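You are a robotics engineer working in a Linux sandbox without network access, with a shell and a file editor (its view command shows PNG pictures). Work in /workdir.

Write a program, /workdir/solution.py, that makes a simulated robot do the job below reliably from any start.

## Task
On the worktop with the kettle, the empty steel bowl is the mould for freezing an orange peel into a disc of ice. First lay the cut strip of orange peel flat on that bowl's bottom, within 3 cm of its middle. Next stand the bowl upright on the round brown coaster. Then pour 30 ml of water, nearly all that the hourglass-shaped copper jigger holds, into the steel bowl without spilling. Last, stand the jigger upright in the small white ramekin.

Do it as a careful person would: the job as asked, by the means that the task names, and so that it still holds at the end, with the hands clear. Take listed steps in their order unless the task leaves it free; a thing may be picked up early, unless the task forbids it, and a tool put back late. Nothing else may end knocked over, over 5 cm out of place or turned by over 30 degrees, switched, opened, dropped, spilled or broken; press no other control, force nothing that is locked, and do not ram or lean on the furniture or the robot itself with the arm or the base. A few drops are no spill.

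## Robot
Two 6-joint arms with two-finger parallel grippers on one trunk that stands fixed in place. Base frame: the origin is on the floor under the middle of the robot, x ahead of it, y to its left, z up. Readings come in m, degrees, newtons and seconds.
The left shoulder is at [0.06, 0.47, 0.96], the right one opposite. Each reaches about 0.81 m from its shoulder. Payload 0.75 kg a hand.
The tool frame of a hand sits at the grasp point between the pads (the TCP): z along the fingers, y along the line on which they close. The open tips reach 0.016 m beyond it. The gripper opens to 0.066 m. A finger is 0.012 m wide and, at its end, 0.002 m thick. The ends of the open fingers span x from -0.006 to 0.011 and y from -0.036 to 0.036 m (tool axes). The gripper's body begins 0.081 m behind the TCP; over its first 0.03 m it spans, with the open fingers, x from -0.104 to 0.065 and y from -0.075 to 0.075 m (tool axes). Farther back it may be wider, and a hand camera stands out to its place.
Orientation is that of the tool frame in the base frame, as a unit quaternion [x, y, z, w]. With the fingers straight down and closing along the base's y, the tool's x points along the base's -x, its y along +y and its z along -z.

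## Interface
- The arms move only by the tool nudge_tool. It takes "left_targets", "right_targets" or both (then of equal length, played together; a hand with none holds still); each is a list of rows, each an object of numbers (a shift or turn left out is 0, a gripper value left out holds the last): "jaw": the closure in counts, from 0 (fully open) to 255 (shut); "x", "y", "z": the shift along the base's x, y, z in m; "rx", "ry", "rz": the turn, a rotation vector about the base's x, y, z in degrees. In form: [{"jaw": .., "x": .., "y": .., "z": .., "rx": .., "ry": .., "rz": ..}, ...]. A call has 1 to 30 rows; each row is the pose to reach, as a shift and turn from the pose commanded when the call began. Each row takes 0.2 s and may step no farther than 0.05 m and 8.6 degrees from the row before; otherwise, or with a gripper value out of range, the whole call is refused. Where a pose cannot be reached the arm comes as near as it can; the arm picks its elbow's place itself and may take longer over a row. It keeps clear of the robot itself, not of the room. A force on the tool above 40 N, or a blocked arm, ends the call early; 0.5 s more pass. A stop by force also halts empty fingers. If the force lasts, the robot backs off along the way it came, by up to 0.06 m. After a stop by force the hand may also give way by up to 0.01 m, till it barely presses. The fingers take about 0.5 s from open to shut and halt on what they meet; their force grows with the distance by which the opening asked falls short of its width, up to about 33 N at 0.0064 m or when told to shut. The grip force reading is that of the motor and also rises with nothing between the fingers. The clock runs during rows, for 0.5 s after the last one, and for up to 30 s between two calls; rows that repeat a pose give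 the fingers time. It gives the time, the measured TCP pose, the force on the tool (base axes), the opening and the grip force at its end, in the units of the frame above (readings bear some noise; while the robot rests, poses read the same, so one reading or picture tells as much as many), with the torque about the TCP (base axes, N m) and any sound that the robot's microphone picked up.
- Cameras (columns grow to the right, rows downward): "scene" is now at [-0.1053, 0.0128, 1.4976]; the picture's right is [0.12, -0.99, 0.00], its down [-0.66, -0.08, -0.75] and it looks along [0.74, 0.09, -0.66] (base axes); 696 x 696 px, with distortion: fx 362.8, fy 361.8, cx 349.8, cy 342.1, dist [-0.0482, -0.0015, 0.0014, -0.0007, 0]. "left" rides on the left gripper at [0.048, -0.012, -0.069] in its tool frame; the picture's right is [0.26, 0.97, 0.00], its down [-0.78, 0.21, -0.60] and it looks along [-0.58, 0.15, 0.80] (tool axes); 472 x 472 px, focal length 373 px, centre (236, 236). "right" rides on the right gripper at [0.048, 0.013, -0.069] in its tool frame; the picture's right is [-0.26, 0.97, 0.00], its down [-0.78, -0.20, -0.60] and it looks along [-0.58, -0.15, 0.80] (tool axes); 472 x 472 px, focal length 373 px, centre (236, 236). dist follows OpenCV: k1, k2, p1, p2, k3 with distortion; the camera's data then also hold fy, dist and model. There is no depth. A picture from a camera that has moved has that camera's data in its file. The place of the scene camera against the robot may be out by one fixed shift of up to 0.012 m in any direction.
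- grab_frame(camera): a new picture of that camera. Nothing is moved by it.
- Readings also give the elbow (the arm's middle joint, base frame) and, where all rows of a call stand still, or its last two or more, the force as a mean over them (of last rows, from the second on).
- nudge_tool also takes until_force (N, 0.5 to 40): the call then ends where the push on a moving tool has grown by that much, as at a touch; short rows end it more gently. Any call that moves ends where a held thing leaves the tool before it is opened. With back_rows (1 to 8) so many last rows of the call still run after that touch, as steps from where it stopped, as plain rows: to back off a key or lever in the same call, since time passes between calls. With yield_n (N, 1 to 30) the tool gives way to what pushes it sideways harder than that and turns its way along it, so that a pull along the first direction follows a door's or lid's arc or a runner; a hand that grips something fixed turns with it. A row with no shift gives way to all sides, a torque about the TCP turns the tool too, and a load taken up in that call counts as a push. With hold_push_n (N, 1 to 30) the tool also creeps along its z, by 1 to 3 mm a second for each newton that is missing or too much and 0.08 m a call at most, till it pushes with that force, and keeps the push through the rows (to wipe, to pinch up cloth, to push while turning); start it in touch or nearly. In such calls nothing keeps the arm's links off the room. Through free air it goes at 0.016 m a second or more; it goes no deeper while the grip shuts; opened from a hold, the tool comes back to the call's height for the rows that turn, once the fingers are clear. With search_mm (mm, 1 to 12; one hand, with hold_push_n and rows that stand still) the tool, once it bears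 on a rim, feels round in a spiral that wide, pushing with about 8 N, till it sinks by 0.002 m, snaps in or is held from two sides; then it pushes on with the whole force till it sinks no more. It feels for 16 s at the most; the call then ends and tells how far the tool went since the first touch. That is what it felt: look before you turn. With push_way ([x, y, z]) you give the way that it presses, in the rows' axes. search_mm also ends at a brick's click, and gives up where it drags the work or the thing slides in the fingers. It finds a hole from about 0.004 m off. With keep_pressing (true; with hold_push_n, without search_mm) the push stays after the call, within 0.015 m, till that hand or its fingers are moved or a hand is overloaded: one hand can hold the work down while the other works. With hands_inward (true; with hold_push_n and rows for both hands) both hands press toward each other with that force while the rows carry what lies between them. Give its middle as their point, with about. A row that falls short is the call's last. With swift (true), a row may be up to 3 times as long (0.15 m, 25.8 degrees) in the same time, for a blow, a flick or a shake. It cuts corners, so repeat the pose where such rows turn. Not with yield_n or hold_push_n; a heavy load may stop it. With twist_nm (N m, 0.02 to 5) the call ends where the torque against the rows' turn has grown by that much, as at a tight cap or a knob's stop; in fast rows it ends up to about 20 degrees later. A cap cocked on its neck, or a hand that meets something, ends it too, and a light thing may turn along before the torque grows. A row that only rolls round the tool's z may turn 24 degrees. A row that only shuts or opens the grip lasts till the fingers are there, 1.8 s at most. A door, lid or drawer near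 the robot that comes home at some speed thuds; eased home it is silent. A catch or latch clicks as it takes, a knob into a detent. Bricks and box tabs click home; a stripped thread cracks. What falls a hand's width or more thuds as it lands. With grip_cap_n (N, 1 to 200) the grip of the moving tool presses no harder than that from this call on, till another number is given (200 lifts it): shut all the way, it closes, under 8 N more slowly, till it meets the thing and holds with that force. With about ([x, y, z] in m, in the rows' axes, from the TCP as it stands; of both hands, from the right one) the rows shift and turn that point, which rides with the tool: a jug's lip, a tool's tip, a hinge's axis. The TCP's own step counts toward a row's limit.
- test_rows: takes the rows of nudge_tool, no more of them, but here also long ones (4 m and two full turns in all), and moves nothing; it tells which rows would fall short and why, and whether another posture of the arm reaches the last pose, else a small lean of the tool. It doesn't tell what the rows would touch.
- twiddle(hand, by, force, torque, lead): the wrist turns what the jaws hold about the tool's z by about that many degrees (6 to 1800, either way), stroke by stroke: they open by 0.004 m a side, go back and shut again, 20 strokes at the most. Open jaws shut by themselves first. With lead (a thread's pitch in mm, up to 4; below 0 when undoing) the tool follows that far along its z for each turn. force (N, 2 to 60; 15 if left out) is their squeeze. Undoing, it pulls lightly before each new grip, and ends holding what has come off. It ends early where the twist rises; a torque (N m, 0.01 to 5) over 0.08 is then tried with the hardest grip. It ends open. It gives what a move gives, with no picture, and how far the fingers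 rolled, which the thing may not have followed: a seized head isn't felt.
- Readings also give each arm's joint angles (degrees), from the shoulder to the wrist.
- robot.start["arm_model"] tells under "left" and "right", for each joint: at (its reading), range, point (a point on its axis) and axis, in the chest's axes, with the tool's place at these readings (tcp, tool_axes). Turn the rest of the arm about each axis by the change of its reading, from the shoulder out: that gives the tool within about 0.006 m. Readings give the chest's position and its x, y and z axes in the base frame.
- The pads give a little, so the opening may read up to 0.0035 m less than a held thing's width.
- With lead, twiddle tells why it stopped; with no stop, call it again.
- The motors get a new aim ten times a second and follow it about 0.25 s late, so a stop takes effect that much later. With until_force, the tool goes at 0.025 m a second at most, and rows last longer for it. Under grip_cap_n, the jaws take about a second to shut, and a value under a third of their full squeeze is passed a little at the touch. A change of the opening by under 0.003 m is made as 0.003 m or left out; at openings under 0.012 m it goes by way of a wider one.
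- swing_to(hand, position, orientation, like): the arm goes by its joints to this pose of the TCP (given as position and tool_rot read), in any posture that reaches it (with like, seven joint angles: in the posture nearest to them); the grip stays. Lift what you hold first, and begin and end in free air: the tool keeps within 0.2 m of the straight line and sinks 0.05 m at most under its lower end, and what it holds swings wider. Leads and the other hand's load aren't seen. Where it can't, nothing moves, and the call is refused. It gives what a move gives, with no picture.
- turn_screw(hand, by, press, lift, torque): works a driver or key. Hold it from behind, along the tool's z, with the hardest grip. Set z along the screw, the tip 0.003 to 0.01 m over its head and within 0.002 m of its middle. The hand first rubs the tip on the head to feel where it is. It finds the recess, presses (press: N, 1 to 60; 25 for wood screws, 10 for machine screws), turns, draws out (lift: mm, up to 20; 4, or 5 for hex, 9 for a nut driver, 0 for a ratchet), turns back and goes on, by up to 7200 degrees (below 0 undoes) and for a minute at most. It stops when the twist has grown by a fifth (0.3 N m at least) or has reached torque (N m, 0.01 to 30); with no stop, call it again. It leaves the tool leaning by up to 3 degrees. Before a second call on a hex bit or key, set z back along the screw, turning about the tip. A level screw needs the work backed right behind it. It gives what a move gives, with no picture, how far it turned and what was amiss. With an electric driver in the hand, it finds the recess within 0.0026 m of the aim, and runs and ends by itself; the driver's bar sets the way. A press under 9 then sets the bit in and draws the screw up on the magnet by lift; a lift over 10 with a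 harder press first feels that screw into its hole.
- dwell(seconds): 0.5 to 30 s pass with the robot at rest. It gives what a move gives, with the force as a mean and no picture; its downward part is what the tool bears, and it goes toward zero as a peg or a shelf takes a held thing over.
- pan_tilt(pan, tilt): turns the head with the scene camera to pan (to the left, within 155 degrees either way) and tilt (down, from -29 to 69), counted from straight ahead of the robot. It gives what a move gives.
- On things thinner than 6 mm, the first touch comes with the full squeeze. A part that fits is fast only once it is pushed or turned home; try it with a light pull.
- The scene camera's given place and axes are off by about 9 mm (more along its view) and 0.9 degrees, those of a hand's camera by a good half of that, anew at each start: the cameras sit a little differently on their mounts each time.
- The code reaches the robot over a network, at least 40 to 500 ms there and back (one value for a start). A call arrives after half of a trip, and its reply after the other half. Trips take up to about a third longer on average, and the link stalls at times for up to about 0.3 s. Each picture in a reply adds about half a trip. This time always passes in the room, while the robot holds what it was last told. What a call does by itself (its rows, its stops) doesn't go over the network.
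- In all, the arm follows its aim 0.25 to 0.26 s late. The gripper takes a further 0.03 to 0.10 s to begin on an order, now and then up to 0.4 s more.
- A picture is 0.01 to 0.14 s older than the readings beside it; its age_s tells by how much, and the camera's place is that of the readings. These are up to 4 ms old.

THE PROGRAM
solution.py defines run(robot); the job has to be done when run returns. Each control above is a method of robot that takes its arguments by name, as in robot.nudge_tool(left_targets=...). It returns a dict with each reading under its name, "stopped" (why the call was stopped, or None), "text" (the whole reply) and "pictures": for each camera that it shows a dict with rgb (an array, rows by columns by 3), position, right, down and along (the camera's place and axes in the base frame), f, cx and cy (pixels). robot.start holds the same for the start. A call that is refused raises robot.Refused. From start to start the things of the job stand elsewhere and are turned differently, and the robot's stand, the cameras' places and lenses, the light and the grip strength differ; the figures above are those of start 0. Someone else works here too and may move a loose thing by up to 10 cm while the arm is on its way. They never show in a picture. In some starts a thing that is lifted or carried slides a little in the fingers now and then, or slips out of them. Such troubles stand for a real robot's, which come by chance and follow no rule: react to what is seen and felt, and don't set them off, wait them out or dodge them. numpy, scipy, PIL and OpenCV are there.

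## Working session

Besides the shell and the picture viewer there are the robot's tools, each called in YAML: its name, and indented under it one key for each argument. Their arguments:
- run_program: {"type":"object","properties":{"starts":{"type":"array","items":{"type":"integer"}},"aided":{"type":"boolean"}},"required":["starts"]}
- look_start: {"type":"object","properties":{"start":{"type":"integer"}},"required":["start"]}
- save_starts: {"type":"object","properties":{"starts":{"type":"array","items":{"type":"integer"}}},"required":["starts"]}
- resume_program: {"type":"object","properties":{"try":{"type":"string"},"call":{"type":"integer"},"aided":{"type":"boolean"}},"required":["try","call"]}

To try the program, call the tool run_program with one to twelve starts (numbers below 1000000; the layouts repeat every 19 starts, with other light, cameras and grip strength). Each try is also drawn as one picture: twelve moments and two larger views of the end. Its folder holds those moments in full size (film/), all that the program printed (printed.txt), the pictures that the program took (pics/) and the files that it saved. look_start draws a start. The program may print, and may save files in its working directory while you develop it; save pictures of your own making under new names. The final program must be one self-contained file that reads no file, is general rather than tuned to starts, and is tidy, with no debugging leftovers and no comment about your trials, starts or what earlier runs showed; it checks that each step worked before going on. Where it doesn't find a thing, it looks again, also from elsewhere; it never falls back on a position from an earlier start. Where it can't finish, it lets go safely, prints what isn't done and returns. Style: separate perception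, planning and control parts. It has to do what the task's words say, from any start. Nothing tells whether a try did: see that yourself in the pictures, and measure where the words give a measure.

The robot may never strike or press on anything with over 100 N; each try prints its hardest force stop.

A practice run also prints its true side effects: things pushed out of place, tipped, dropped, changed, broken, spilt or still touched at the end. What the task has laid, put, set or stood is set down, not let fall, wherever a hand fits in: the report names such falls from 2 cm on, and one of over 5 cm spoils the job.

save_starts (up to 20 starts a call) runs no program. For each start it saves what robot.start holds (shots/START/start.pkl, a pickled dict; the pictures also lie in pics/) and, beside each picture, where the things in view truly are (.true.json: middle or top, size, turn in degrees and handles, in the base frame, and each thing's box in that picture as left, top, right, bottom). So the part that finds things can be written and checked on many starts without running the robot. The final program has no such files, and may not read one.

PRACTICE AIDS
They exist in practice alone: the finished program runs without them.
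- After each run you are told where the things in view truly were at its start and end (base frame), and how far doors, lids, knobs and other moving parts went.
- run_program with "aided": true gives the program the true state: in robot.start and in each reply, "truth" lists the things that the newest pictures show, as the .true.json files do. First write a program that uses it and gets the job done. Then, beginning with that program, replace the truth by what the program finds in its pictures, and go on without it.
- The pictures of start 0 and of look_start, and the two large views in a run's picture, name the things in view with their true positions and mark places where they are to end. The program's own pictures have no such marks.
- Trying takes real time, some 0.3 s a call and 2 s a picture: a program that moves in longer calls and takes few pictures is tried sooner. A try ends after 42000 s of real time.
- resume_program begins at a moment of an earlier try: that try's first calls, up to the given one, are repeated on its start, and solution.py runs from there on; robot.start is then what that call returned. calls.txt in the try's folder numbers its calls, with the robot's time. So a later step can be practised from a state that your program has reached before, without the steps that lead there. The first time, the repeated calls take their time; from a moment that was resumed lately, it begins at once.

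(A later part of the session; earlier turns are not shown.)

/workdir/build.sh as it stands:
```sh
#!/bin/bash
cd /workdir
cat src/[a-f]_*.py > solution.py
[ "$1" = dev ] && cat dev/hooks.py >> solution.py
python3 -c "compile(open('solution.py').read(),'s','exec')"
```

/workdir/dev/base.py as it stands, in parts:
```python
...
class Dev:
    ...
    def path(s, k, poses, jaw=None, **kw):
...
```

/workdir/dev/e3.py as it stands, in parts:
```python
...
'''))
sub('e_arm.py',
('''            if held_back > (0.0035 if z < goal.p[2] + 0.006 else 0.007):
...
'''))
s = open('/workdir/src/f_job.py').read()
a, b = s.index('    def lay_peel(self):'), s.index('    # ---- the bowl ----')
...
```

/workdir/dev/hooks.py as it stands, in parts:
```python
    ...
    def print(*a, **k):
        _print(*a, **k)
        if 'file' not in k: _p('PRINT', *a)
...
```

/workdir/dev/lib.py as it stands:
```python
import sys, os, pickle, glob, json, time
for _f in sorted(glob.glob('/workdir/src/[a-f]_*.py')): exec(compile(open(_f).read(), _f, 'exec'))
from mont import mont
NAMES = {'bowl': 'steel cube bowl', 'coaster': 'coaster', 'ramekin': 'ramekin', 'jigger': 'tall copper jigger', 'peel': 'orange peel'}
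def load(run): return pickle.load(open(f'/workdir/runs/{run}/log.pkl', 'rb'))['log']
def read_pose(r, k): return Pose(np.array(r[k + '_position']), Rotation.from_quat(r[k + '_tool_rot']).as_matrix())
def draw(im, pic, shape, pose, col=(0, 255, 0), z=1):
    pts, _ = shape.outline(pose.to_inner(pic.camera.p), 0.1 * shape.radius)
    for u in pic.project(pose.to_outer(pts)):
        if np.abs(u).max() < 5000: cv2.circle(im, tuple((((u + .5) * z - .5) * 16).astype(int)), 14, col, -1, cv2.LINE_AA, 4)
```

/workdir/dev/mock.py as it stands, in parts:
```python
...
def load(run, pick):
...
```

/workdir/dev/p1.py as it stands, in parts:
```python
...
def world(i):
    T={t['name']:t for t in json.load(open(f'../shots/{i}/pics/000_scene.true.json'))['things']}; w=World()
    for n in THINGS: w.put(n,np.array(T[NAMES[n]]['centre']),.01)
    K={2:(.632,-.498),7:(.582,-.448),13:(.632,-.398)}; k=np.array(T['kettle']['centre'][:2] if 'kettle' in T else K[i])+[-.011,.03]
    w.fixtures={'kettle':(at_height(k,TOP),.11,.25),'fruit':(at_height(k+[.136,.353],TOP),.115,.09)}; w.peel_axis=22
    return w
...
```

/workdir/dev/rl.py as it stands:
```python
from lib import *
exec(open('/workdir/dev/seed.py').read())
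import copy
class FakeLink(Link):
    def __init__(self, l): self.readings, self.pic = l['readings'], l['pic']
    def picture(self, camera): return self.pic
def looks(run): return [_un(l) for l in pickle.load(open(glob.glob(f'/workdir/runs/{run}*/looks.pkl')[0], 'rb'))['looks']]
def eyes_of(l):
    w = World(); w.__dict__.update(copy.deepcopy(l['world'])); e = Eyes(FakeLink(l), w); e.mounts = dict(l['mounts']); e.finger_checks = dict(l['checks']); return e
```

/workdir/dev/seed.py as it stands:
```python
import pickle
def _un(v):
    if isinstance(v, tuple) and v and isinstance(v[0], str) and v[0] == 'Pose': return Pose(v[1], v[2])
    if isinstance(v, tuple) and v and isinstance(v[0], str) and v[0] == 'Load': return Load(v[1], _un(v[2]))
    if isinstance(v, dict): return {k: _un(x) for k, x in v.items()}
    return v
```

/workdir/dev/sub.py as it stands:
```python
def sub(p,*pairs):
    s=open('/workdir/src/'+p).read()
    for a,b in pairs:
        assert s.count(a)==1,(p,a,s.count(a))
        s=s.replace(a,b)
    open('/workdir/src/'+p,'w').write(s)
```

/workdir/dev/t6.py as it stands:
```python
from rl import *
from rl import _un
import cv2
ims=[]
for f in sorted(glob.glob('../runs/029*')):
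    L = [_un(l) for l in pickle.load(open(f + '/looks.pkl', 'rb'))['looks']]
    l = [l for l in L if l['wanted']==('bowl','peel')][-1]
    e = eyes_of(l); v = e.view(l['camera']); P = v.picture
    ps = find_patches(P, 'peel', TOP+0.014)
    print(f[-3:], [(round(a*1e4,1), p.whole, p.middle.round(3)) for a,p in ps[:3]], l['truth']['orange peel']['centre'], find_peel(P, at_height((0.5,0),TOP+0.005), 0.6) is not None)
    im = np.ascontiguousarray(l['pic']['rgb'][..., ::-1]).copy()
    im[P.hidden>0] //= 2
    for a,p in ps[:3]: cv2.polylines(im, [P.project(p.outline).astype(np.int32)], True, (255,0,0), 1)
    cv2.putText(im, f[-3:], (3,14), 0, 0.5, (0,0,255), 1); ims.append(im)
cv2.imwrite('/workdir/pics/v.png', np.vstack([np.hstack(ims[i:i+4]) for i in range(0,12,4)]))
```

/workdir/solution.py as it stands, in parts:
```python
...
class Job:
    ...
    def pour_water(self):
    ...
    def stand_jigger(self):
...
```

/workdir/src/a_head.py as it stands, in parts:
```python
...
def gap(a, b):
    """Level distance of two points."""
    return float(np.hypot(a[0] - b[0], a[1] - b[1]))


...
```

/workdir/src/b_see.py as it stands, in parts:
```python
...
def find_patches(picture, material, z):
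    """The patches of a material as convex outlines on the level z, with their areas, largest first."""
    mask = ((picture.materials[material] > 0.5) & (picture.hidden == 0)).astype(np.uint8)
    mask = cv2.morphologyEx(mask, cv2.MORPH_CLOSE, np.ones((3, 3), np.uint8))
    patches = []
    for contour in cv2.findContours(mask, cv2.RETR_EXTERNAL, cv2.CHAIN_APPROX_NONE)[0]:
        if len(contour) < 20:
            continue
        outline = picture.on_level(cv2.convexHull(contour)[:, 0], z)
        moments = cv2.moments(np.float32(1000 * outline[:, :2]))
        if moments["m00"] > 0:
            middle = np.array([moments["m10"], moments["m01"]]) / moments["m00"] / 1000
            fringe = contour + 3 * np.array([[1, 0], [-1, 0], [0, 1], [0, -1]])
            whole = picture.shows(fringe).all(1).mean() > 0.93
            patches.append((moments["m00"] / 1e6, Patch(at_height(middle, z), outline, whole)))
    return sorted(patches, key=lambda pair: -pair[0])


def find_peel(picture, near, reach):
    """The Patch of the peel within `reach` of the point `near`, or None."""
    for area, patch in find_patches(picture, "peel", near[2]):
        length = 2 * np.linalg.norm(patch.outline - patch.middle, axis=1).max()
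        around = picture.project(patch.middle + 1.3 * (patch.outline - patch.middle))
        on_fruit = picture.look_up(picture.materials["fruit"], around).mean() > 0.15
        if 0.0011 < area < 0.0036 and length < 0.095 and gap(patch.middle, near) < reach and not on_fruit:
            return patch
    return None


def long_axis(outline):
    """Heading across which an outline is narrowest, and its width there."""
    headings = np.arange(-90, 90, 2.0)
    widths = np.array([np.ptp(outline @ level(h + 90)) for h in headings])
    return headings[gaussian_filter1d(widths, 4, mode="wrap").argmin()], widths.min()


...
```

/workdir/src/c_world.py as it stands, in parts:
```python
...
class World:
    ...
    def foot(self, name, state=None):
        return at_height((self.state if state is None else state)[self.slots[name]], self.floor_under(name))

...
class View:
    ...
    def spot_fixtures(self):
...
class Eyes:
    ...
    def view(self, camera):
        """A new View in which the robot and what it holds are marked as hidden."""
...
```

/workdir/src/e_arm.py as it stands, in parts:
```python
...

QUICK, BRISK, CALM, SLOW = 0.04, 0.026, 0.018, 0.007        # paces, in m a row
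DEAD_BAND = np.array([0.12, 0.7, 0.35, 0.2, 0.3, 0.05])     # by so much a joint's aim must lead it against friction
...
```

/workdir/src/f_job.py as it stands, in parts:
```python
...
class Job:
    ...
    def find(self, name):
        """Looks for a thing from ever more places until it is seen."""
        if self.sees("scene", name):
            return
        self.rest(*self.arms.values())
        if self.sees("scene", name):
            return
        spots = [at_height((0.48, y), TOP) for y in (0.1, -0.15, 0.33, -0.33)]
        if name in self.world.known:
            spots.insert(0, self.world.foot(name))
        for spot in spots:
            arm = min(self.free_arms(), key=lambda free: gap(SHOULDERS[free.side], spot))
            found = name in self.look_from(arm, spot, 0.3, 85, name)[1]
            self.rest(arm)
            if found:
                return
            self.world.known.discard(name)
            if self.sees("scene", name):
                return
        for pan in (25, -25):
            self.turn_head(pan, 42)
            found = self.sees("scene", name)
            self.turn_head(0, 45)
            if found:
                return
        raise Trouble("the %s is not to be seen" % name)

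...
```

```bash
cd /workdir/dev; cat > t7.py <<'E'
from rl import *
from rl import _un
import cv2
old = find_patches
def new(picture, material, z, drop=0.45):
    mask = ((picture.materials[material] > 0.5) & (picture.hidden == 0)).astype(np.uint8)
    count, labels = cv2.connectedComponents(mask)
    for label in np.flatnonzero(np.bincount(labels.ravel())[1:] > 30) + 1:
        part = labels == label
        red = picture.rgb[..., 0][part]
        mask[part] = red > drop * np.percentile(red, 80)
    saved = picture.materials[material]; picture.materials[material] = mask.astype(np.float32)
    r = old(picture, material, z); picture.materials[material] = saved
    return r
rows = {}
for f in sorted(glob.glob('../runs/029*') + glob.glob('../runs/026*')):
    L = [_un(l) for l in pickle.load(open(f + '/looks.pkl', 'rb'))['looks']]
    for l in L:
        t = l['truth'].get('orange peel')
        if not t or t['at'] != l['call'] or any(x and x.name == 'peel' for x in l['world']['loads'].values()): continue
        if 'peel' not in l['wanted']: continue
        e = eyes_of(l); v = e.view(l['camera']); P = v.picture; c = np.array(t['centre'])
        inb = 'steel cube bowl' in l['truth'] and gap(c, l['truth']['steel cube bowl']['centre']) < 0.06
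        out = []
        for fn in (old, lambda *a: new(*a, 0.55), lambda *a: new(*a, 0.65), lambda *a: new(*a, 0.75)):
            ps = [(a, p) for a, p in fn(P, 'peel', c[2]) if gap(p.middle, c) < 0.04]
            out.append((ps[0][0] * 1e4, long_axis(ps[0][1].outline)[1] * 1e3, gap(ps[0][1].middle, c) * 1e3, ps[0][1].whole) if ps else (0, 0, 99, 0))
        rows.setdefault((l['camera'] == 'scene', bool(inb)), []).append(out)
np.set_printoptions(suppress=True, precision=1, linewidth=200)
for k, r in rows.items():
    r = np.array(r, float); ok = r[:, 0, 3] > 0; print('scene, in bowl', k, len(r), ok.sum())
    for i in range(4): print('  area', np.percentile(r[ok, i, 0], [0, 10, 50, 90, 100]), 'width', np.percentile(r[ok, i, 1], [0, 10, 50, 90, 100]), 'err', np.percentile(r[ok, i, 2], [50, 90, 100]))
E
python3 t7.py
```

```text
scene, in bowl (True, False) 32 21
  area [26.1 26.5 27.3 28.1 28.7] width [42.3 42.9 43.4 44.4 45.6] err [11.4 22.1 34.7]
  area [26.1 26.5 27.3 28.1 28.7] width [42.3 42.9 43.4 44.4 45.6] err [11.4 22.1 34.7]
  area [26.1 26.5 27.3 28.1 28.7] width [42.3 42.9 43.4 44.4 45.6] err [11.4 22.1 34.7]
  area [26.1 26.5 27.2 28.1 28.7] width [42.3 42.9 43.4 44.4 45.6] err [11.5 22.1 34.7]
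scene, in bowl (False, False) 48 40
  area [26.3 26.6 27.6 28.6 33.1] width [42.7 43.3 44.1 48.1 53.3] err [ 5.9 11.8 31.1]
  area [26.3 26.6 27.6 28.5 33. ] width [42.7 43.3 44.1 47.9 52.9] err [ 5.9 11.8 31.1]
  area [26.3 26.4 27.5 28.5 32.6] width [42.7 43.3 44.1 47.3 52.2] err [ 5.9 11.8 31.3]
  area [25.8 26.2 27.2 28.5 31.7] width [42.7 43.3 44.1 46.3 50.8] err [ 5.7 11.6 31.8]
scene, in bowl (False, True) 43 35
  area [ 9.4 27.6 30.1 35.4 42.2] width [16.5 43.9 46.4 54.4 69.4] err [ 7.  12.3 17.6]
  area [ 9.4 27.1 28.  29.4 31.1] width [16.5 43.3 44.2 47.7 49.1] err [ 7.6 12.5 18.9]
  area [ 9.4 26.9 27.7 29.  30.9] width [16.5 43.2 44.  47.1 47.7] err [ 7.6 12.6 18.6]
  area [ 9.3 25.1 27.3 28.5 30.8] width [16.4 42.3 43.7 46.6 47.2] err [ 7.8 13.9 22. ]
scene, in bowl (True, True) 15 13
  area [10.  10.9 15.4 16.  16.8] width [25.4 29.4 37.6 40.5 40.7] err [21.8 26.3 31.8]
  area [10.  10.4 13.4 14.9 15.1] width [21.7 26.5 36.1 39.8 40.3] err [21.8 23.9 30.1]
  area [ 9.6  9.9 13.2 14.6 15. ] width [21.3 25.6 35.3 39.  39.9] err [21.6 23.8 29.4]
  area [ 8.6  9.2 12.1 13.4 13.9] width [21.1 25.1 34.8 36.8 37.9] err [21.5 23.2 29.3]
```

```bash
cd /workdir/dev; python3 - <<'E'
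from sub import sub
sub('b_see.py',
('''    mask = cv2.morphologyEx(mask, cv2.MORPH_CLOSE, np.ones((3, 3), np.uint8))
    patches = []
''', '''    labels = cv2.connectedComponents(mask)[1]
    for label in 1 + np.flatnonzero(np.bincount(labels.ravel())[1:] > 30):
        red = picture.rgb[..., 0][labels == label]
        mask[labels == label] = red > 0.6 * np.percentile(red, 80)      # leaves out a mirror image in steel
    mask = cv2.morphologyEx(mask, cv2.MORPH_CLOSE, np.ones((3, 3), np.uint8))
    patches = []
'''),
("0.0011 < area < 0.0036", "0.0019 < area < 0.0036"))
sub('f_job.py',
('''        if name in self.world.known:
            spots.insert(0, self.world.foot(name))
''', '''        spots[:0] = [self.world.foot(thing) for thing in (name, "bowl")[:1 + (name == "peel")]
                     if thing in self.world.known]
'''))
sub('e_arm.py', ("QUICK, BRISK, CALM, SLOW = 0.04, 0.026, 0.018, 0.007        # paces", "BRISK, CALM, SLOW = 0.026, 0.018, 0.007                     # paces"))
E
python3 t6.py | cut -c1-6,150-; cat > t8.py <<'E'
from rl import *
from rl import _un
for f in sorted(glob.glob('../runs/029*')):
    L = [_un(l) for l in pickle.load(open(f + '/looks.pkl', 'rb'))['looks']]
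    l = [l for l in L if l['camera']=='scene' and len(l['wanted'])==5][0]
    e = eyes_of(l); v = e.view('scene'); v.spot_fixtures(); print(f[-3:], {k: x[0].round(2) for k, x in e.world.fixtures.items()}, {k: x[0].round(2) for k, x in l['world']['fixtures'].items()})
E
python3 t8.py
```

```text
190 [(.924]))] [0.504, 0.088, 0.924] True
191 [(24]))] [0.532, 0.178, 0.924] True
193 [(4]))] [0.507, 0.079, 0.924] True
194 [(24]))] [0.474, 0.011, 0.924] True
195 [(.343, 0.017, 0.924] True
197 [(0.924]))] [0.464, -0.003, 0.924] True
198 [(24]))] [0.505, 0.053, 0.924] True
199 [(4]))] [0.489, 0.096, 0.924] True
200 [(]))] [0.478, 0.1, 0.924] True
201 [(4]))] [0.532, 0.083, 0.924] True
203 [(24]))] [0.415, 0.029, 0.924] True
204 [(0.924]))] [0.426, -0.014, 0.924] True
190 {'kettle': array([ 0.69, -0.42,  0.91]), 'fruit': array([ 0.81, -0.07,  0.91])} {'kettle': array([ 0.69, -0.42,  0.91]), 'fruit': array([ 0.81, -0.07,  0.91])}
191 {'kettle': array([ 0.64, -0.32,  0.91]), 'fruit': array([0.76, 0.03, 0.91])} {'kettle': array([ 0.64, -0.32,  0.91]), 'fruit': array([0.76, 0.03, 0.91])}
193 {'kettle': array([ 0.59, -0.37,  0.92]), 'fruit': array([ 0.72, -0.03,  0.91])} {'kettle': array([ 0.59, -0.37,  0.92]), 'fruit': array([ 0.72, -0.03,  0.91])}
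194 {'kettle': array([ 0.56, -0.37,  0.91]), 'fruit': array([ 0.69, -0.02,  0.91])} {'kettle': array([ 0.56, -0.37,  0.91]), 'fruit': array([ 0.69, -0.02,  0.91])}
195 {'kettle': array([ 0.58, -0.37,  0.91]), 'fruit': array([ 0.7 , -0.02,  0.91])} {'kettle': array([ 0.58, -0.37,  0.91]), 'fruit': array([ 0.7 , -0.02,  0.91])}
197 {'kettle': array([ 0.58, -0.43,  0.92]), 'fruit': array([ 0.71, -0.08,  0.91])} {'kettle': array([ 0.58, -0.43,  0.92]), 'fruit': array([ 0.71, -0.08,  0.91])}
198 {'kettle': array([ 0.57, -0.37,  0.92]), 'fruit': array([ 0.71, -0.02,  0.91])} {'kettle': array([ 0.57, -0.37,  0.92]), 'fruit': array([ 0.7 , -0.02,  0.91])}
199 {'kettle': array([ 0.59, -0.32,  0.92]), 'fruit': array([0.72, 0.03, 0.91])} {'kettle': array([ 0.59, -0.32,  0.92]), 'fruit': array([0.72, 0.03, 0.91])}
200 {'kettle': array([ 0.68, -0.33,  0.91]), 'fruit': array([0.81, 0.02, 0.91])} {'kettle': array([ 0.68, -0.33,  0.91]), 'fruit': array([0.8 , 0.02, 0.91])}
201 {'kettle': array([ 0.64, -0.38,  0.91]), 'fruit': array([ 0.77, -0.03,  0.91])} {'kettle': array([ 0.64, -0.38,  0.91]), 'fruit': array([ 0.76, -0.03,  0.91])}
203 {'kettle': array([ 0.62, -0.37,  0.92]), 'fruit': array([ 0.75, -0.03,  0.91])} {'kettle': array([ 0.62, -0.37,  0.92]), 'fruit': array([ 0.75, -0.03,  0.91])}
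204 {'kettle': array([ 0.61, -0.43,  0.92]), 'fruit': array([ 0.75, -0.08,  0.91])} {'kettle': array([ 0.62, -0.43,  0.92]), 'fruit': array([ 0.74, -0.08,  0.91])}
```

```bash
cd /workdir; ./build.sh dev; cat dev/x9.py >> solution.py; python3 - <<'E'
import sys; sys.path.insert(0, '/workdir/dev')
from mock import *
G, Robot = load('029_start190', lambda L: [l for l in L if any(x and x.name == 'jigger' for x in l['world']['loads'].values())][0])
G['DEAD_BAND'] = np.zeros(6); r = Robot(); job = G['_S']['job'] = G['Job'](r)
job.eyes.look = lambda *a: (None, set(G['THINGS']))
job.pour_water()
G['_sj'] = lambda job: job.world.loads.update(right=None)
job.stand_jigger(); print(len(G['_shots']), [(s[0], s[2], s[3]) for s in G['_shots']])
E
```

```text
3 [(0.0, array([677.24097292, 276.34104711]), np.float64(0.10844119176034085)), (6.599999999999994, array([ 248.69127615, -310.26553406]), np.float64(0.08726752154968774)), (10.19999999999996, array([235.49991533, 179.50440512]), np.float64(0.2472342249944847))]
```

run_program:
  starts: [0,1,2,3,4,5,6,8,9,13,14,16]
  aided: true

```text
start 0: the program ran to its end; ended at 268 s after 242 calls; force stops 1, the hardest at 40 N; side effects: none; picture: runs/035_start0/film.png
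truly, at the start (base frame, m): orange peel middle [0.43, 0.08, 0.914]; steel cube bowl middle [0.507, 0.322, 0.938], turned 59.0 degrees; coaster middle [0.525, 0.093, 0.913], turned 162.0 degrees; tall copper jigger middle [0.505, -0.277, 0.971], turned -52.0 degrees; ramekin middle [0.552, -0.078, 0.933], turned -1.0 degrees; kettle switch middle [0.599, -0.503, 0.948], turned to 0.0 degrees (shut 0.0, open 14.0); kettle lid middle [0.673, -0.421, 1.125], turned to -0.0 degrees (shut 0.0, open 82.0); kettle middle [0.682, -0.448, 1.024], turned -70.0 degrees; kettle base middle [0.671, -0.418, 0.921], turned -70.0 degrees
truly, at the end (base frame, m): orange peel middle [0.525, 0.08, 0.924]; steel cube bowl middle [0.52, 0.093, 0.944], turned 38.0 degrees; tall copper jigger middle [0.551, -0.072, 0.979], turned -37.0 degrees; ramekin middle [0.552, -0.078, 0.933], turned -1.0 degrees; top sink run drawer middle [0.574, 0.105, 0.787], slid to 0.0 (shut 0.0, open 0.475); orange middle [0.761, -0.047, 0.953]; white fruit bowl middle [0.807, -0.065, 0.934], turned -90.0 degrees; orange middle [0.806, -0.111, 0.953]; second sink run drawer middle [0.574, 0.105, 0.641], slid to 0.0 (shut 0.0, open 0.475); orange middle [0.854, -0.049, 0.953]
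truly, parts that move: kettle switch turns from 0 (shut) to 14 (open) degrees: 0 at the start, 0 to 0 on the way, 0 at the end; kettle lid turns from 0 (shut) to 82 (open) degrees: -0 at the start, -0 to -0 on the way, -0 at the end; top sink run drawer slides from 0 (shut) to 475 (open) mm: 0 at the start, 0 to 0 on the way, 0 at the end; second sink run drawer slides from 0 (shut) to 475 (open) mm: 0 at the start, 0 to 0 on the way, 0 at the end
variant A
Trouble: the peel has slipped from the fingers
water 44.10592098941996
Trouble: the right arm was stopped: stopped in row 3 (right hand): the force on the tool passed its limit at 40 N (the readings are from after the stop); the commanded pose is now the measured one
Done.
calls 242 time 267.4 water 44.10592098941996

start 1: the program ran to its end; ended at 254 s after 183 calls; force stops 0; side effects: none; picture: runs/035_start1/film.png
truly, at the start (base frame, m): orange peel middle [0.38, 0.18, 0.914]; steel cube bowl middle [0.559, 0.365, 0.938], turned 94.0 degrees; coaster middle [0.539, 0.169, 0.913], turned 123.0 degrees; tall copper jigger middle [0.314, -0.042, 0.971], turned 5.0 degrees; ramekin middle [0.549, -0.044, 0.933], turned 137.0 degrees; kettle switch middle [0.549, -0.403, 0.948], turned to 0.0 degrees (shut 0.0, open 14.0); kettle lid middle [0.623, -0.321, 1.125], turned to -0.0 degrees (shut 0.0, open 82.0); kettle middle [0.632, -0.348, 1.024], turned -70.0 degrees; kettle base middle [0.621, -0.318, 0.921], turned -70.0 degrees
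truly, at the end (base frame, m): orange peel middle [0.536, 0.167, 0.924]; steel cube bowl middle [0.539, 0.167, 0.944], turned 81.0 degrees; tall copper jigger middle [0.551, -0.049, 0.979], turned 18.0 degrees; ramekin middle [0.549, -0.044, 0.933], turned 137.0 degrees; top sink run drawer middle [0.524, 0.205, 0.787], slid to 0.0 (shut 0.0, open 0.475); orange middle [0.711, 0.053, 0.953]; white fruit bowl middle [0.757, 0.035, 0.934], turned -90.0 degrees; orange middle [0.756, -0.011, 0.953]; orange middle [0.804, 0.051, 0.953]; kettle switch middle [0.549, -0.403, 0.948], turned to 0.0 degrees (shut 0.0, open 14.0); kettle lid middle [0.623, -0.321, 1.125], turned to -0.0 degrees (shut 0.0, open 82.0); second sink run drawer middle [0.524, 0.205, 0.641], slid to 0.0 (shut 0.0, open 0.475); kettle middle [0.632, -0.348, 1.024], turned -70.0 degrees; kettle base middle [0.621, -0.318, 0.921], turned -70.0 degrees
truly, parts that move: kettle switch turns from 0 (shut) to 14 (open) degrees: 0 at the start, 0 to 0 on the way, 0 at the end; kettle lid turns from 0 (shut) to 82 (open) degrees: -0 at the start, -0 to -0 on the way, -0 at the end; top sink run drawer slides from 0 (shut) to 475 (open) mm: 0 at the start, 0 to 0 on the way, 0 at the end; second sink run drawer slides from 0 (shut) to 475 (open) mm: 0 at the start, 0 to 0 on the way, 0 at the end
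variant B
water 36.873170900274985
Done.
calls 183 time 253.1 water 36.873170900274985

start 2: the program ran to its end; ended at 257 s after 190 calls; force stops 0; side effects: spilled 4 ml or g; something was spilt; picture: runs/035_start2/film.png
truly, at the start (base frame, m): orange peel middle [0.38, 0.03, 0.914]; steel cube bowl middle [0.652, 0.183, 0.938], turned -80.0 degrees; coaster middle [0.46, -0.02, 0.913], turned -14.0 degrees; tall copper jigger middle [0.445, -0.137, 0.971], turned 174.0 degrees; ramekin middle [0.534, -0.245, 0.933], turned -154.0 degrees
truly, at the end (base frame, m): orange peel middle [0.468, -0.01, 0.924]; steel cube bowl middle [0.459, -0.018, 0.944], turned -112.0 degrees; tall copper jigger middle [0.531, -0.243, 0.979], turned 142.0 degrees; ramekin middle [0.534, -0.245, 0.933], turned -154.0 degrees; top sink run drawer middle [0.524, 0.055, 0.787], slid to 0.0 (shut 0.0, open 0.475); orange middle [0.711, -0.097, 0.953]; white fruit bowl middle [0.757, -0.115, 0.934], turned -90.0 degrees; orange middle [0.756, -0.161, 0.953]; orange middle [0.804, -0.099, 0.953]; second sink run drawer middle [0.524, 0.055, 0.641], slid to 0.0 (shut 0.0, open 0.475)
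truly, parts that move: kettle lid turns from 0 (shut) to 82 (open) degrees: -0 at the start, -0 to -0 on the way, -0 at the end; kettle switch turns from 0 (shut) to 14 (open) degrees: 0 at the start, 0 to 0 on the way, 0 at the end; top sink run drawer slides from 0 (shut) to 475 (open) mm: 0 at the start, 0 to 0 on the way, 0 at the end; second sink run drawer slides from 0 (shut) to 475 (open) mm: 0 at the start, 0 to 0 on the way, 0 at the end; third sink run drawer slides from 0 (shut) to 475 (open) mm: 0 at the start, 0 to 0 on the way, 0 at the end
variant B
water 37.67583383920082
Done.
calls 190 time 256.6 water 37.67583383920082

start 3: the program ran to its end; ended at 165 s after 118 calls; force stops 0; side effects: none; picture: runs/035_start3/film.png
truly, at the start (base frame, m): orange peel middle [0.33, 0.13, 0.914]; steel cube bowl middle [0.559, 0.32, 0.938], turned 36.0 degrees; coaster middle [0.507, 0.085, 0.913], turned -64.0 degrees; tall copper jigger middle [0.383, 0.009, 0.971], turned -66.0 degrees; ramekin middle [0.518, -0.147, 0.933], turned 149.0 degrees; kettle switch middle [0.499, -0.453, 0.948], turned to 0.0 degrees (shut 0.0, open 14.0); kettle lid middle [0.573, -0.371, 1.125], turned to -0.0 degrees (shut 0.0, open 82.0); kettle middle [0.582, -0.398, 1.024], turned -70.0 degrees; kettle base middle [0.571, -0.368, 0.921], turned -70.0 degrees; top sink run drawer middle [0.474, 0.155, 0.787], slid to 0.0 (shut 0.0, open 0.475)
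truly, at the end (base frame, m): orange peel middle [0.503, 0.077, 0.924]; steel cube bowl middle [0.503, 0.082, 0.944], turned 13.0 degrees; tall copper jigger middle [0.383, 0.009, 0.971], turned -66.0 degrees; ramekin middle [0.518, -0.147, 0.933], turned 149.0 degrees; kettle switch middle [0.499, -0.453, 0.948], turned to 0.0 degrees (shut 0.0, open 14.0); kettle lid middle [0.573, -0.371, 1.125], turned to -0.0 degrees (shut 0.0, open 82.0); kettle middle [0.582, -0.398, 1.024], turned -70.0 degrees; kettle base middle [0.571, -0.368, 0.921], turned -70.0 degrees
truly, parts that move: kettle switch turns from 0 (shut) to 14 (open) degrees: 0 at the start, 0 to 0 on the way, 0 at the end; kettle lid turns from 0 (shut) to 82 (open) degrees: -0 at the start, -0 to -0 on the way, -0 at the end; top sink run drawer slides from 0 (shut) to 475 (open) mm: 0 at the start, 0 to 0 on the way, 0 at the end; second sink run drawer slides from 0 (shut) to 475 (open) mm: 0 at the start, 0 to 0 on the way, 0 at the end; tap lever turns from 0 (shut) to 40 (open) degrees: 0 at the start, 0 to 0 on the way, 0 at the end
variant A
Trouble: neither arm can work the jigger
Trouble: neither arm can work the jigger
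Trouble: neither arm can work the jigger
Trouble: neither arm can work the jigger
Trouble: neither arm can work the jigger
Trouble: neither arm can work the jigger
Trouble: neither arm can work the jigger
Trouble: neither arm can work the jigger
Not done: pour the water, stand the jigger in the ramekin (neither arm can work the jigger).
calls 118 time 164.4 water None

start 4: the program ran to its end; ended at 195 s after 178 calls; force stops 0; side effects: none; picture: runs/035_start4/film.png
truly, at the start (base frame, m): orange peel middle [0.33, 0.13, 0.914]; steel cube bowl middle [0.472, 0.373, 0.938], turned -148.0 degrees; coaster middle [0.47, 0.01, 0.913], turned 111.0 degrees; tall copper jigger middle [0.339, 0.005, 0.971], turned -27.0 degrees; ramekin middle [0.514, -0.121, 0.933], turned 93.0 degrees; kettle switch middle [0.499, -0.453, 0.948], turned to 0.0 degrees (shut 0.0, open 14.0); kettle lid middle [0.573, -0.371, 1.125], turned to -0.0 degrees (shut 0.0, open 82.0); kettle middle [0.582, -0.398, 1.024], turned -70.0 degrees; kettle base middle [0.571, -0.368, 0.921], turned -70.0 degrees; top sink run drawer middle [0.474, 0.155, 0.787], slid to 0.0 (shut 0.0, open 0.475)
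truly, at the end (base frame, m): orange peel middle [0.462, 0.021, 0.924]; steel cube bowl middle [0.462, 0.016, 0.944], turned 166.0 degrees; tall copper jigger middle [0.52, -0.122, 0.979], turned -27.0 degrees; ramekin middle [0.514, -0.121, 0.933], turned 93.0 degrees; orange middle [0.661, 0.003, 0.953]; top sink run drawer middle [0.474, 0.155, 0.787], slid to 0.0 (shut 0.0, open 0.475); orange middle [0.706, -0.061, 0.953]; white fruit bowl middle [0.707, -0.015, 0.934], turned -90.0 degrees; orange middle [0.754, 0.001, 0.953]; kettle base middle [0.571, -0.368, 0.921], turned -70.0 degrees; kettle lid middle [0.573, -0.371, 1.125], turned to -0.0 degrees (shut 0.0, open 82.0); kettle middle [0.582, -0.398, 1.024], turned -70.0 degrees; second sink run drawer middle [0.474, 0.155, 0.641], slid to 0.0 (shut 0.0, open 0.475)
truly, parts that move: kettle switch turns from 0 (shut) to 14 (open) degrees: 0 at the start, 0 to 0 on the way, 0 at the end; kettle lid turns from 0 (shut) to 82 (open) degrees: -0 at the start, -0 to -0 on the way, -0 at the end; top sink run drawer slides from 0 (shut) to 475 (open) mm: 0 at the start, 0 to 0 on the way, 0 at the end; second sink run drawer slides from 0 (shut) to 475 (open) mm: 0 at the start, 0 to 0 on the way, 0 at the end; tap lever turns from 0 (shut) to 40 (open) degrees: 0 at the start, 0 to 0 on the way, 0 at the end
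variant A
water 36.98714688426204
Done.
calls 178 time 194.8 water 36.98714688426204

start 5: the program ran to its end; ended at 213 s after 185 calls; force stops 0; side effects: none; picture: runs/035_start5/film.png
truly, at the start (base frame, m): orange peel middle [0.33, 0.13, 0.914]; steel cube bowl middle [0.521, 0.354, 0.938], turned -12.0 degrees; coaster middle [0.338, -0.003, 0.913], turned -153.0 degrees; tall copper jigger middle [0.442, -0.166, 0.971], turned -164.0 degrees; ramekin middle [0.535, -0.116, 0.933], turned -3.0 degrees; kettle switch middle [0.499, -0.453, 0.948], turned to 0.0 degrees (shut 0.0, open 14.0); kettle lid middle [0.573, -0.371, 1.125], turned to -0.0 degrees (shut 0.0, open 82.0); kettle middle [0.582, -0.398, 1.024], turned -70.0 degrees; kettle base middle [0.571, -0.368, 0.921], turned -70.0 degrees; top sink run drawer middle [0.474, 0.155, 0.787], slid to 0.0 (shut 0.0, open 0.475)
truly, at the end (base frame, m): orange peel middle [0.346, -0.003, 0.924]; steel cube bowl middle [0.345, -0.006, 0.944], turned -61.0 degrees; tall copper jigger middle [0.531, -0.116, 0.979], turned -160.0 degrees; ramekin middle [0.535, -0.116, 0.933], turned -3.0 degrees; top sink run drawer middle [0.474, 0.155, 0.787], slid to 0.0 (shut 0.0, open 0.475); orange middle [0.661, 0.003, 0.953]; orange middle [0.706, -0.061, 0.953]; white fruit bowl middle [0.707, -0.015, 0.934], turned -90.0 degrees; kettle base middle [0.571, -0.368, 0.921], turned -70.0 degrees; kettle lid middle [0.573, -0.371, 1.125], turned to -0.0 degrees (shut 0.0, open 82.0); kettle middle [0.582, -0.398, 1.024], turned -70.0 degrees
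truly, parts that move: kettle switch turns from 0 (shut) to 14 (open) degrees: 0 at the start, 0 to 0 on the way, 0 at the end; kettle lid turns from 0 (shut) to 82 (open) degrees: -0 at the start, -0 to -0 on the way, -0 at the end; top sink run drawer slides from 0 (shut) to 475 (open) mm: 0 at the start, 0 to 0 on the way, 0 at the end; second sink run drawer slides from 0 (shut) to 475 (open) mm: 0 at the start, 0 to 0 on the way, 0 at the end; tap lever turns from 0 (shut) to 40 (open) degrees: 0 at the start, 0 to 0 on the way, 0 at the end
variant B
water 38.02786849458033
Done.
calls 185 time 213.1 water 38.02786849458033

start 6: the program ran to its end; ended at 203 s after 174 calls; force stops 1, the hardest at 40 N; side effects: spilled 9 ml or g; something was spilt; picture: runs/035_start6/film.png
truly, at the start (base frame, m): orange peel middle [0.43, 0.13, 0.914]; steel cube bowl middle [0.436, 0.286, 0.938], turned -103.0 degrees; coaster middle [0.542, 0.069, 0.913], turned 68.0 degrees; tall copper jigger middle [0.467, -0.111, 0.971], turned 77.0 degrees; ramekin middle [0.603, -0.097, 0.933], turned 126.0 degrees; kettle switch middle [0.599, -0.453, 0.948], turned to 0.0 degrees (shut 0.0, open 14.0); kettle lid middle [0.673, -0.371, 1.125], turned to -0.0 degrees (shut 0.0, open 82.0); kettle middle [0.682, -0.398, 1.024], turned -70.0 degrees
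truly, at the end (base frame, m): orange peel middle [0.534, 0.062, 0.924]; steel cube bowl middle [0.535, 0.067, 0.944], turned -124.0 degrees; ramekin middle [0.603, -0.097, 0.933], turned 127.0 degrees; top sink run drawer middle [0.574, 0.155, 0.787], slid to 0.0 (shut 0.0, open 0.475); orange middle [0.761, 0.003, 0.953]; orange middle [0.806, -0.061, 0.953]; white fruit bowl middle [0.807, -0.015, 0.934], turned -90.0 degrees; orange middle [0.854, 0.001, 0.953]; kettle base middle [0.671, -0.368, 0.921], turned -70.0 degrees; kettle lid middle [0.673, -0.371, 1.125], turned to -0.0 degrees (shut 0.0, open 82.0); second sink run drawer middle [0.574, 0.155, 0.641], slid to 0.0 (shut 0.0, open 0.475); kettle middle [0.682, -0.398, 1.024], turned -70.0 degrees
truly, parts that move: kettle switch turns from 0 (shut) to 14 (open) degrees: 0 at the start, 0 to 0 on the way, 0 at the end; kettle lid turns from 0 (shut) to 82 (open) degrees: -0 at the start, -0 to -0 on the way, -0 at the end; top sink run drawer slides from 0 (shut) to 475 (open) mm: 0 at the start, 0 to 0 on the way, 0 at the end; second sink run drawer slides from 0 (shut) to 475 (open) mm: 0 at the start, 0 to 0 on the way, 0 at the end
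variant A
water 37.79385009702281
Trouble: the right arm was stopped: stopped in row 6 (right hand): the force on the tool passed its limit at 40 N (the readings are from after the stop); the commanded pose is now the measured one
Done.
calls 174 time 202.2 water 37.79385009702281

start 8: the program ran to its end; ended at 257 s after 187 calls; force stops 0; side effects: none; picture: runs/035_start8/film.png
truly, at the start (base frame, m): orange peel middle [0.33, 0.13, 0.914]; steel cube bowl middle [0.539, 0.376, 0.938], turned -31.0 degrees; coaster middle [0.51, 0.044, 0.913], turned -103.0 degrees; tall copper jigger middle [0.432, -0.12, 0.971], turned -86.0 degrees; ramekin middle [0.554, -0.194, 0.933], turned -178.0 degrees; kettle switch middle [0.499, -0.453, 0.948], turned to 0.0 degrees (shut 0.0, open 14.0); kettle lid middle [0.573, -0.371, 1.125], turned to -0.0 degrees (shut 0.0, open 82.0); kettle middle [0.582, -0.398, 1.024], turned -70.0 degrees; kettle base middle [0.571, -0.368, 0.921], turned -70.0 degrees; top sink run drawer middle [0.474, 0.155, 0.787], slid to 0.0 (shut 0.0, open 0.475)
truly, at the end (base frame, m): orange peel middle [0.501, 0.05, 0.924]; steel cube bowl middle [0.502, 0.045, 0.944], turned -62.0 degrees; tall copper jigger middle [0.557, -0.194, 0.979], turned -117.0 degrees; ramekin middle [0.554, -0.194, 0.933], turned -178.0 degrees; orange middle [0.661, 0.003, 0.953]; orange middle [0.706, -0.061, 0.953]; white fruit bowl middle [0.707, -0.015, 0.934], turned -90.0 degrees; top sink run drawer middle [0.474, 0.155, 0.787], slid to 0.0 (shut 0.0, open 0.475); orange middle [0.754, 0.001, 0.953]; kettle lid middle [0.573, -0.371, 1.125], turned to -0.0 degrees (shut 0.0, open 82.0); kettle base middle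 [0.571, -0.368, 0.921], turned -70.0 degrees; kettle middle [0.582, -0.398, 1.024], turned -70.0 degrees; second sink run drawer middle [0.474, 0.155, 0.641], slid to 0.0 (shut 0.0, open 0.475)
truly, parts that move: kettle switch turns from 0 (shut) to 14 (open) degrees: 0 at the start, 0 to 0 on the way, 0 at the end; kettle lid turns from 0 (shut) to 82 (open) degrees: -0 at the start, -0 to -0 on the way, -0 at the end; top sink run drawer slides from 0 (shut) to 475 (open) mm: 0 at the start, 0 to 0 on the way, 0 at the end; second sink run drawer slides from 0 (shut) to 475 (open) mm: 0 at the start, 0 to 0 on the way, 0 at the end; tap lever turns from 0 (shut) to 40 (open) degrees: 0 at the start, 0 to 0 on the way, 0 at the end; tap spout turns from 0 (shut) to 60 (open) degrees: 0 at the start, 0 to 0 on the way, 0 at the end
variant B
water 36.30609799990094
Done.
calls 187 time 255.5 water 36.30609799990094

start 9: the program ran to its end; ended at 228 s after 198 calls; force stops 1, the hardest at 40 N; side effects: spilled 7 ml or g; something was spilt; picture: runs/035_start9/film.png
truly, at the start (base frame, m): orange peel middle [0.33, 0.18, 0.914]; steel cube bowl middle [0.564, 0.301, 0.938], turned 140.0 degrees; coaster middle [0.512, 0.097, 0.913], turned -95.0 degrees; tall copper jigger middle [0.354, -0.038, 0.971], turned -125.0 degrees; ramekin middle [0.484, -0.104, 0.933], turned 88.0 degrees; kettle switch middle [0.499, -0.403, 0.948], turned to 0.0 degrees (shut 0.0, open 14.0); kettle lid middle [0.573, -0.321, 1.125], turned to -0.0 degrees (shut 0.0, open 82.0); kettle middle [0.582, -0.348, 1.024], turned -70.0 degrees; kettle base middle [0.571, -0.318, 0.921], turned -70.0 degrees
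truly, at the end (base frame, m): orange peel middle [0.518, 0.104, 0.924]; steel cube bowl middle [0.509, 0.096, 0.944], turned 127.0 degrees; tall copper jigger middle [0.477, -0.101, 0.979], turned -139.0 degrees; ramekin middle [0.484, -0.104, 0.933], turned 88.0 degrees; orange middle [0.661, 0.053, 0.953]; orange middle [0.706, -0.011, 0.953]; white fruit bowl middle [0.707, 0.035, 0.934], turned -90.0 degrees; top sink run drawer middle [0.474, 0.205, 0.787], slid to 0.0 (shut 0.0, open 0.475); orange middle [0.754, 0.051, 0.953]; kettle lid middle [0.573, -0.321, 1.125], turned to -0.0 degrees (shut 0.0, open 82.0); kettle base middle [0.571, -0.318, 0.921], turned -70.0 degrees; kettle middle [0.582, -0.348, 1.024], turned -70.0 degrees; second sink run drawer middle [0.474, 0.205, 0.641], slid to 0.0 (shut 0.0, open 0.475)
truly, parts that move: kettle switch turns from 0 (shut) to 14 (open) degrees: 0 at the start, 0 to 0 on the way, 0 at the end; kettle lid turns from 0 (shut) to 82 (open) degrees: -0 at the start, -0 to -0 on the way, -0 at the end; top sink run drawer slides from 0 (shut) to 475 (open) mm: 0 at the start, 0 to 0 on the way, 0 at the end; second sink run drawer slides from 0 (shut) to 475 (open) mm: 0 at the start, 0 to 0 on the way, 0 at the end
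variant B
water 38.83983390588546
Trouble: the right arm was stopped: stopped in row 5 (right hand): the force on the tool passed its limit at 40 N (the readings are from after the stop); the commanded pose is now the measured one
Done.
calls 198 time 227.3 water 38.83983390588546

start 13: the program ran to its end; ended at 269 s after 184 calls; force stops 0; side effects: none; picture: runs/035_start13/film.png
truly, at the start (base frame, m): orange peel middle [0.38, 0.13, 0.914]; steel cube bowl middle [0.484, 0.301, 0.938], turned 171.0 degrees; coaster middle [0.428, 0.005, 0.913], turned 142.0 degrees; tall copper jigger middle [0.544, -0.177, 0.971], turned -88.0 degrees; ramekin middle [0.58, -0.083, 0.933], turned -93.0 degrees
truly, at the end (base frame, m): orange peel middle [0.432, 0.006, 0.924]; steel cube bowl middle [0.43, 0.005, 0.944], turned 141.0 degrees; tall copper jigger middle [0.579, -0.084, 0.979], turned -78.0 degrees; ramekin middle [0.58, -0.083, 0.933], turned -93.0 degrees; top sink run drawer middle [0.524, 0.155, 0.787], slid to 0.0 (shut 0.0, open 0.475); orange middle [0.711, 0.003, 0.953]; orange middle [0.756, -0.061, 0.953]; white fruit bowl middle [0.757, -0.015, 0.934], turned -90.0 degrees; kettle base middle [0.621, -0.368, 0.921], turned -70.0 degrees; orange middle [0.804, 0.001, 0.953]; kettle lid middle [0.623, -0.371, 1.125], turned to -0.0 degrees (shut 0.0, open 82.0); kettle middle [0.632, -0.398, 1.024], turned -70.0 degrees; second sink run drawer middle [0.524, 0.155, 0.641], slid to 0.0 (shut 0.0, open 0.475)
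truly, parts that move: kettle lid turns from 0 (shut) to 82 (open) degrees: -0 at the start, -0 to -0 on the way, -0 at the end; kettle switch turns from 0 (shut) to 14 (open) degrees: 0 at the start, 0 to 0 on the way, 0 at the end; top sink run drawer slides from 0 (shut) to 475 (open) mm: 0 at the start, 0 to 0 on the way, 0 at the end; second sink run drawer slides from 0 (shut) to 475 (open) mm: 0 at the start, 0 to 0 on the way, 0 at the end
variant A
water 36.41967257646624
Done.
calls 184 time 267.9 water 36.41967257646624

start 14: the program ran to its end; ended at 219 s after 181 calls; force stops 0; side effects: none; picture: runs/035_start14/film.png
truly, at the start (base frame, m): orange peel middle [0.38, 0.08, 0.914]; steel cube bowl middle [0.421, 0.246, 0.938], turned -16.0 degrees; coaster middle [0.436, -0.01, 0.913], turned 119.0 degrees; tall copper jigger middle [0.463, -0.122, 0.971], turned 110.0 degrees; ramekin middle [0.576, -0.095, 0.933], turned 98.0 degrees; kettle switch middle [0.549, -0.503, 0.948], turned to 0.0 degrees (shut 0.0, open 14.0); kettle lid middle [0.623, -0.421, 1.125], turned to -0.0 degrees (shut 0.0, open 82.0); kettle middle [0.632, -0.448, 1.024], turned -70.0 degrees; kettle base middle [0.621, -0.418, 0.921], turned -70.0 degrees
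truly, at the end (base frame, m): orange peel middle [0.443, -0.005, 0.924]; steel cube bowl middle [0.443, -0.008, 0.944], turned -38.0 degrees; tall copper jigger middle [0.578, -0.096, 0.979], turned 82.0 degrees; ramekin middle [0.576, -0.095, 0.933], turned 98.0 degrees; top sink run drawer middle [0.524, 0.105, 0.787], slid to 0.0 (shut 0.0, open 0.475); orange middle [0.711, -0.047, 0.953]; orange middle [0.756, -0.111, 0.953]; white fruit bowl middle [0.757, -0.065, 0.934], turned -90.0 degrees; orange middle [0.804, -0.049, 0.953]; second sink run drawer middle [0.524, 0.105, 0.641], slid to 0.0 (shut 0.0, open 0.475); kettle base middle [0.621, -0.418, 0.921], turned -70.0 degrees
truly, parts that move: kettle switch turns from 0 (shut) to 14 (open) degrees: 0 at the start, 0 to 0 on the way, 0 at the end; kettle lid turns from 0 (shut) to 82 (open) degrees: -0 at the start, -0 to -0 on the way, -0 at the end; top sink run drawer slides from 0 (shut) to 475 (open) mm: 0 at the start, 0 to 0 on the way, 0 at the end; second sink run drawer slides from 0 (shut) to 475 (open) mm: 0 at the start, 0 to 0 on the way, 0 at the end
variant B
water 37.79385009702281
Done.
calls 181 time 218.2 water 37.79385009702281

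start 16: the program ran to its end; ended at 253 s after 168 calls; force stops 0; side effects: none; picture: runs/035_start16/film.png
truly, at the start (base frame, m): orange peel middle [0.33, 0.13, 0.914]; steel cube bowl middle [0.397, 0.266, 0.938], turned 18.0 degrees; coaster middle [0.349, 0.029, 0.913], turned 139.0 degrees; tall copper jigger middle [0.333, -0.217, 0.971], turned 76.0 degrees; ramekin middle [0.481, -0.047, 0.933], turned 95.0 degrees; kettle switch middle [0.499, -0.453, 0.948], turned to 0.0 degrees (shut 0.0, open 14.0); kettle lid middle [0.573, -0.371, 1.125], turned to -0.0 degrees (shut 0.0, open 82.0); kettle middle [0.582, -0.398, 1.024], turned -70.0 degrees; kettle base middle [0.571, -0.368, 0.921], turned -70.0 degrees; top sink run drawer middle [0.474, 0.155, 0.787], slid to 0.0 (shut 0.0, open 0.475)
truly, at the end (base frame, m): orange peel middle [0.349, 0.025, 0.924]; steel cube bowl middle [0.347, 0.029, 0.944], turned -12.0 degrees; tall copper jigger middle [0.48, -0.047, 0.979], turned 84.0 degrees; ramekin middle [0.481, -0.047, 0.933], turned 95.0 degrees; top sink run drawer middle [0.474, 0.155, 0.787], slid to 0.0 (shut 0.0, open 0.475); orange middle [0.661, 0.003, 0.953]; orange middle [0.706, -0.061, 0.953]; white fruit bowl middle [0.707, -0.015, 0.934], turned -90.0 degrees; second sink run drawer middle [0.474, 0.155, 0.641], slid to 0.0 (shut 0.0, open 0.475); orange middle [0.754, 0.001, 0.953]
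truly, parts that move: kettle switch turns from 0 (shut) to 14 (open) degrees: 0 at the start, 0 to 0 on the way, 0 at the end; kettle lid turns from 0 (shut) to 82 (open) degrees: -0 at the start, -0 to -0 on the way, -0 at the end; top sink run drawer slides from 0 (shut) to 475 (open) mm: 0 at the start, 0 to 0 on the way, 0 at the end; second sink run drawer slides from 0 (shut) to 475 (open) mm: 0 at the start, 0 to 0 on the way, 0 at the end
variant A
water 37.79385009702281
Done.
calls 168 time 251.4 water 37.79385009702281
```

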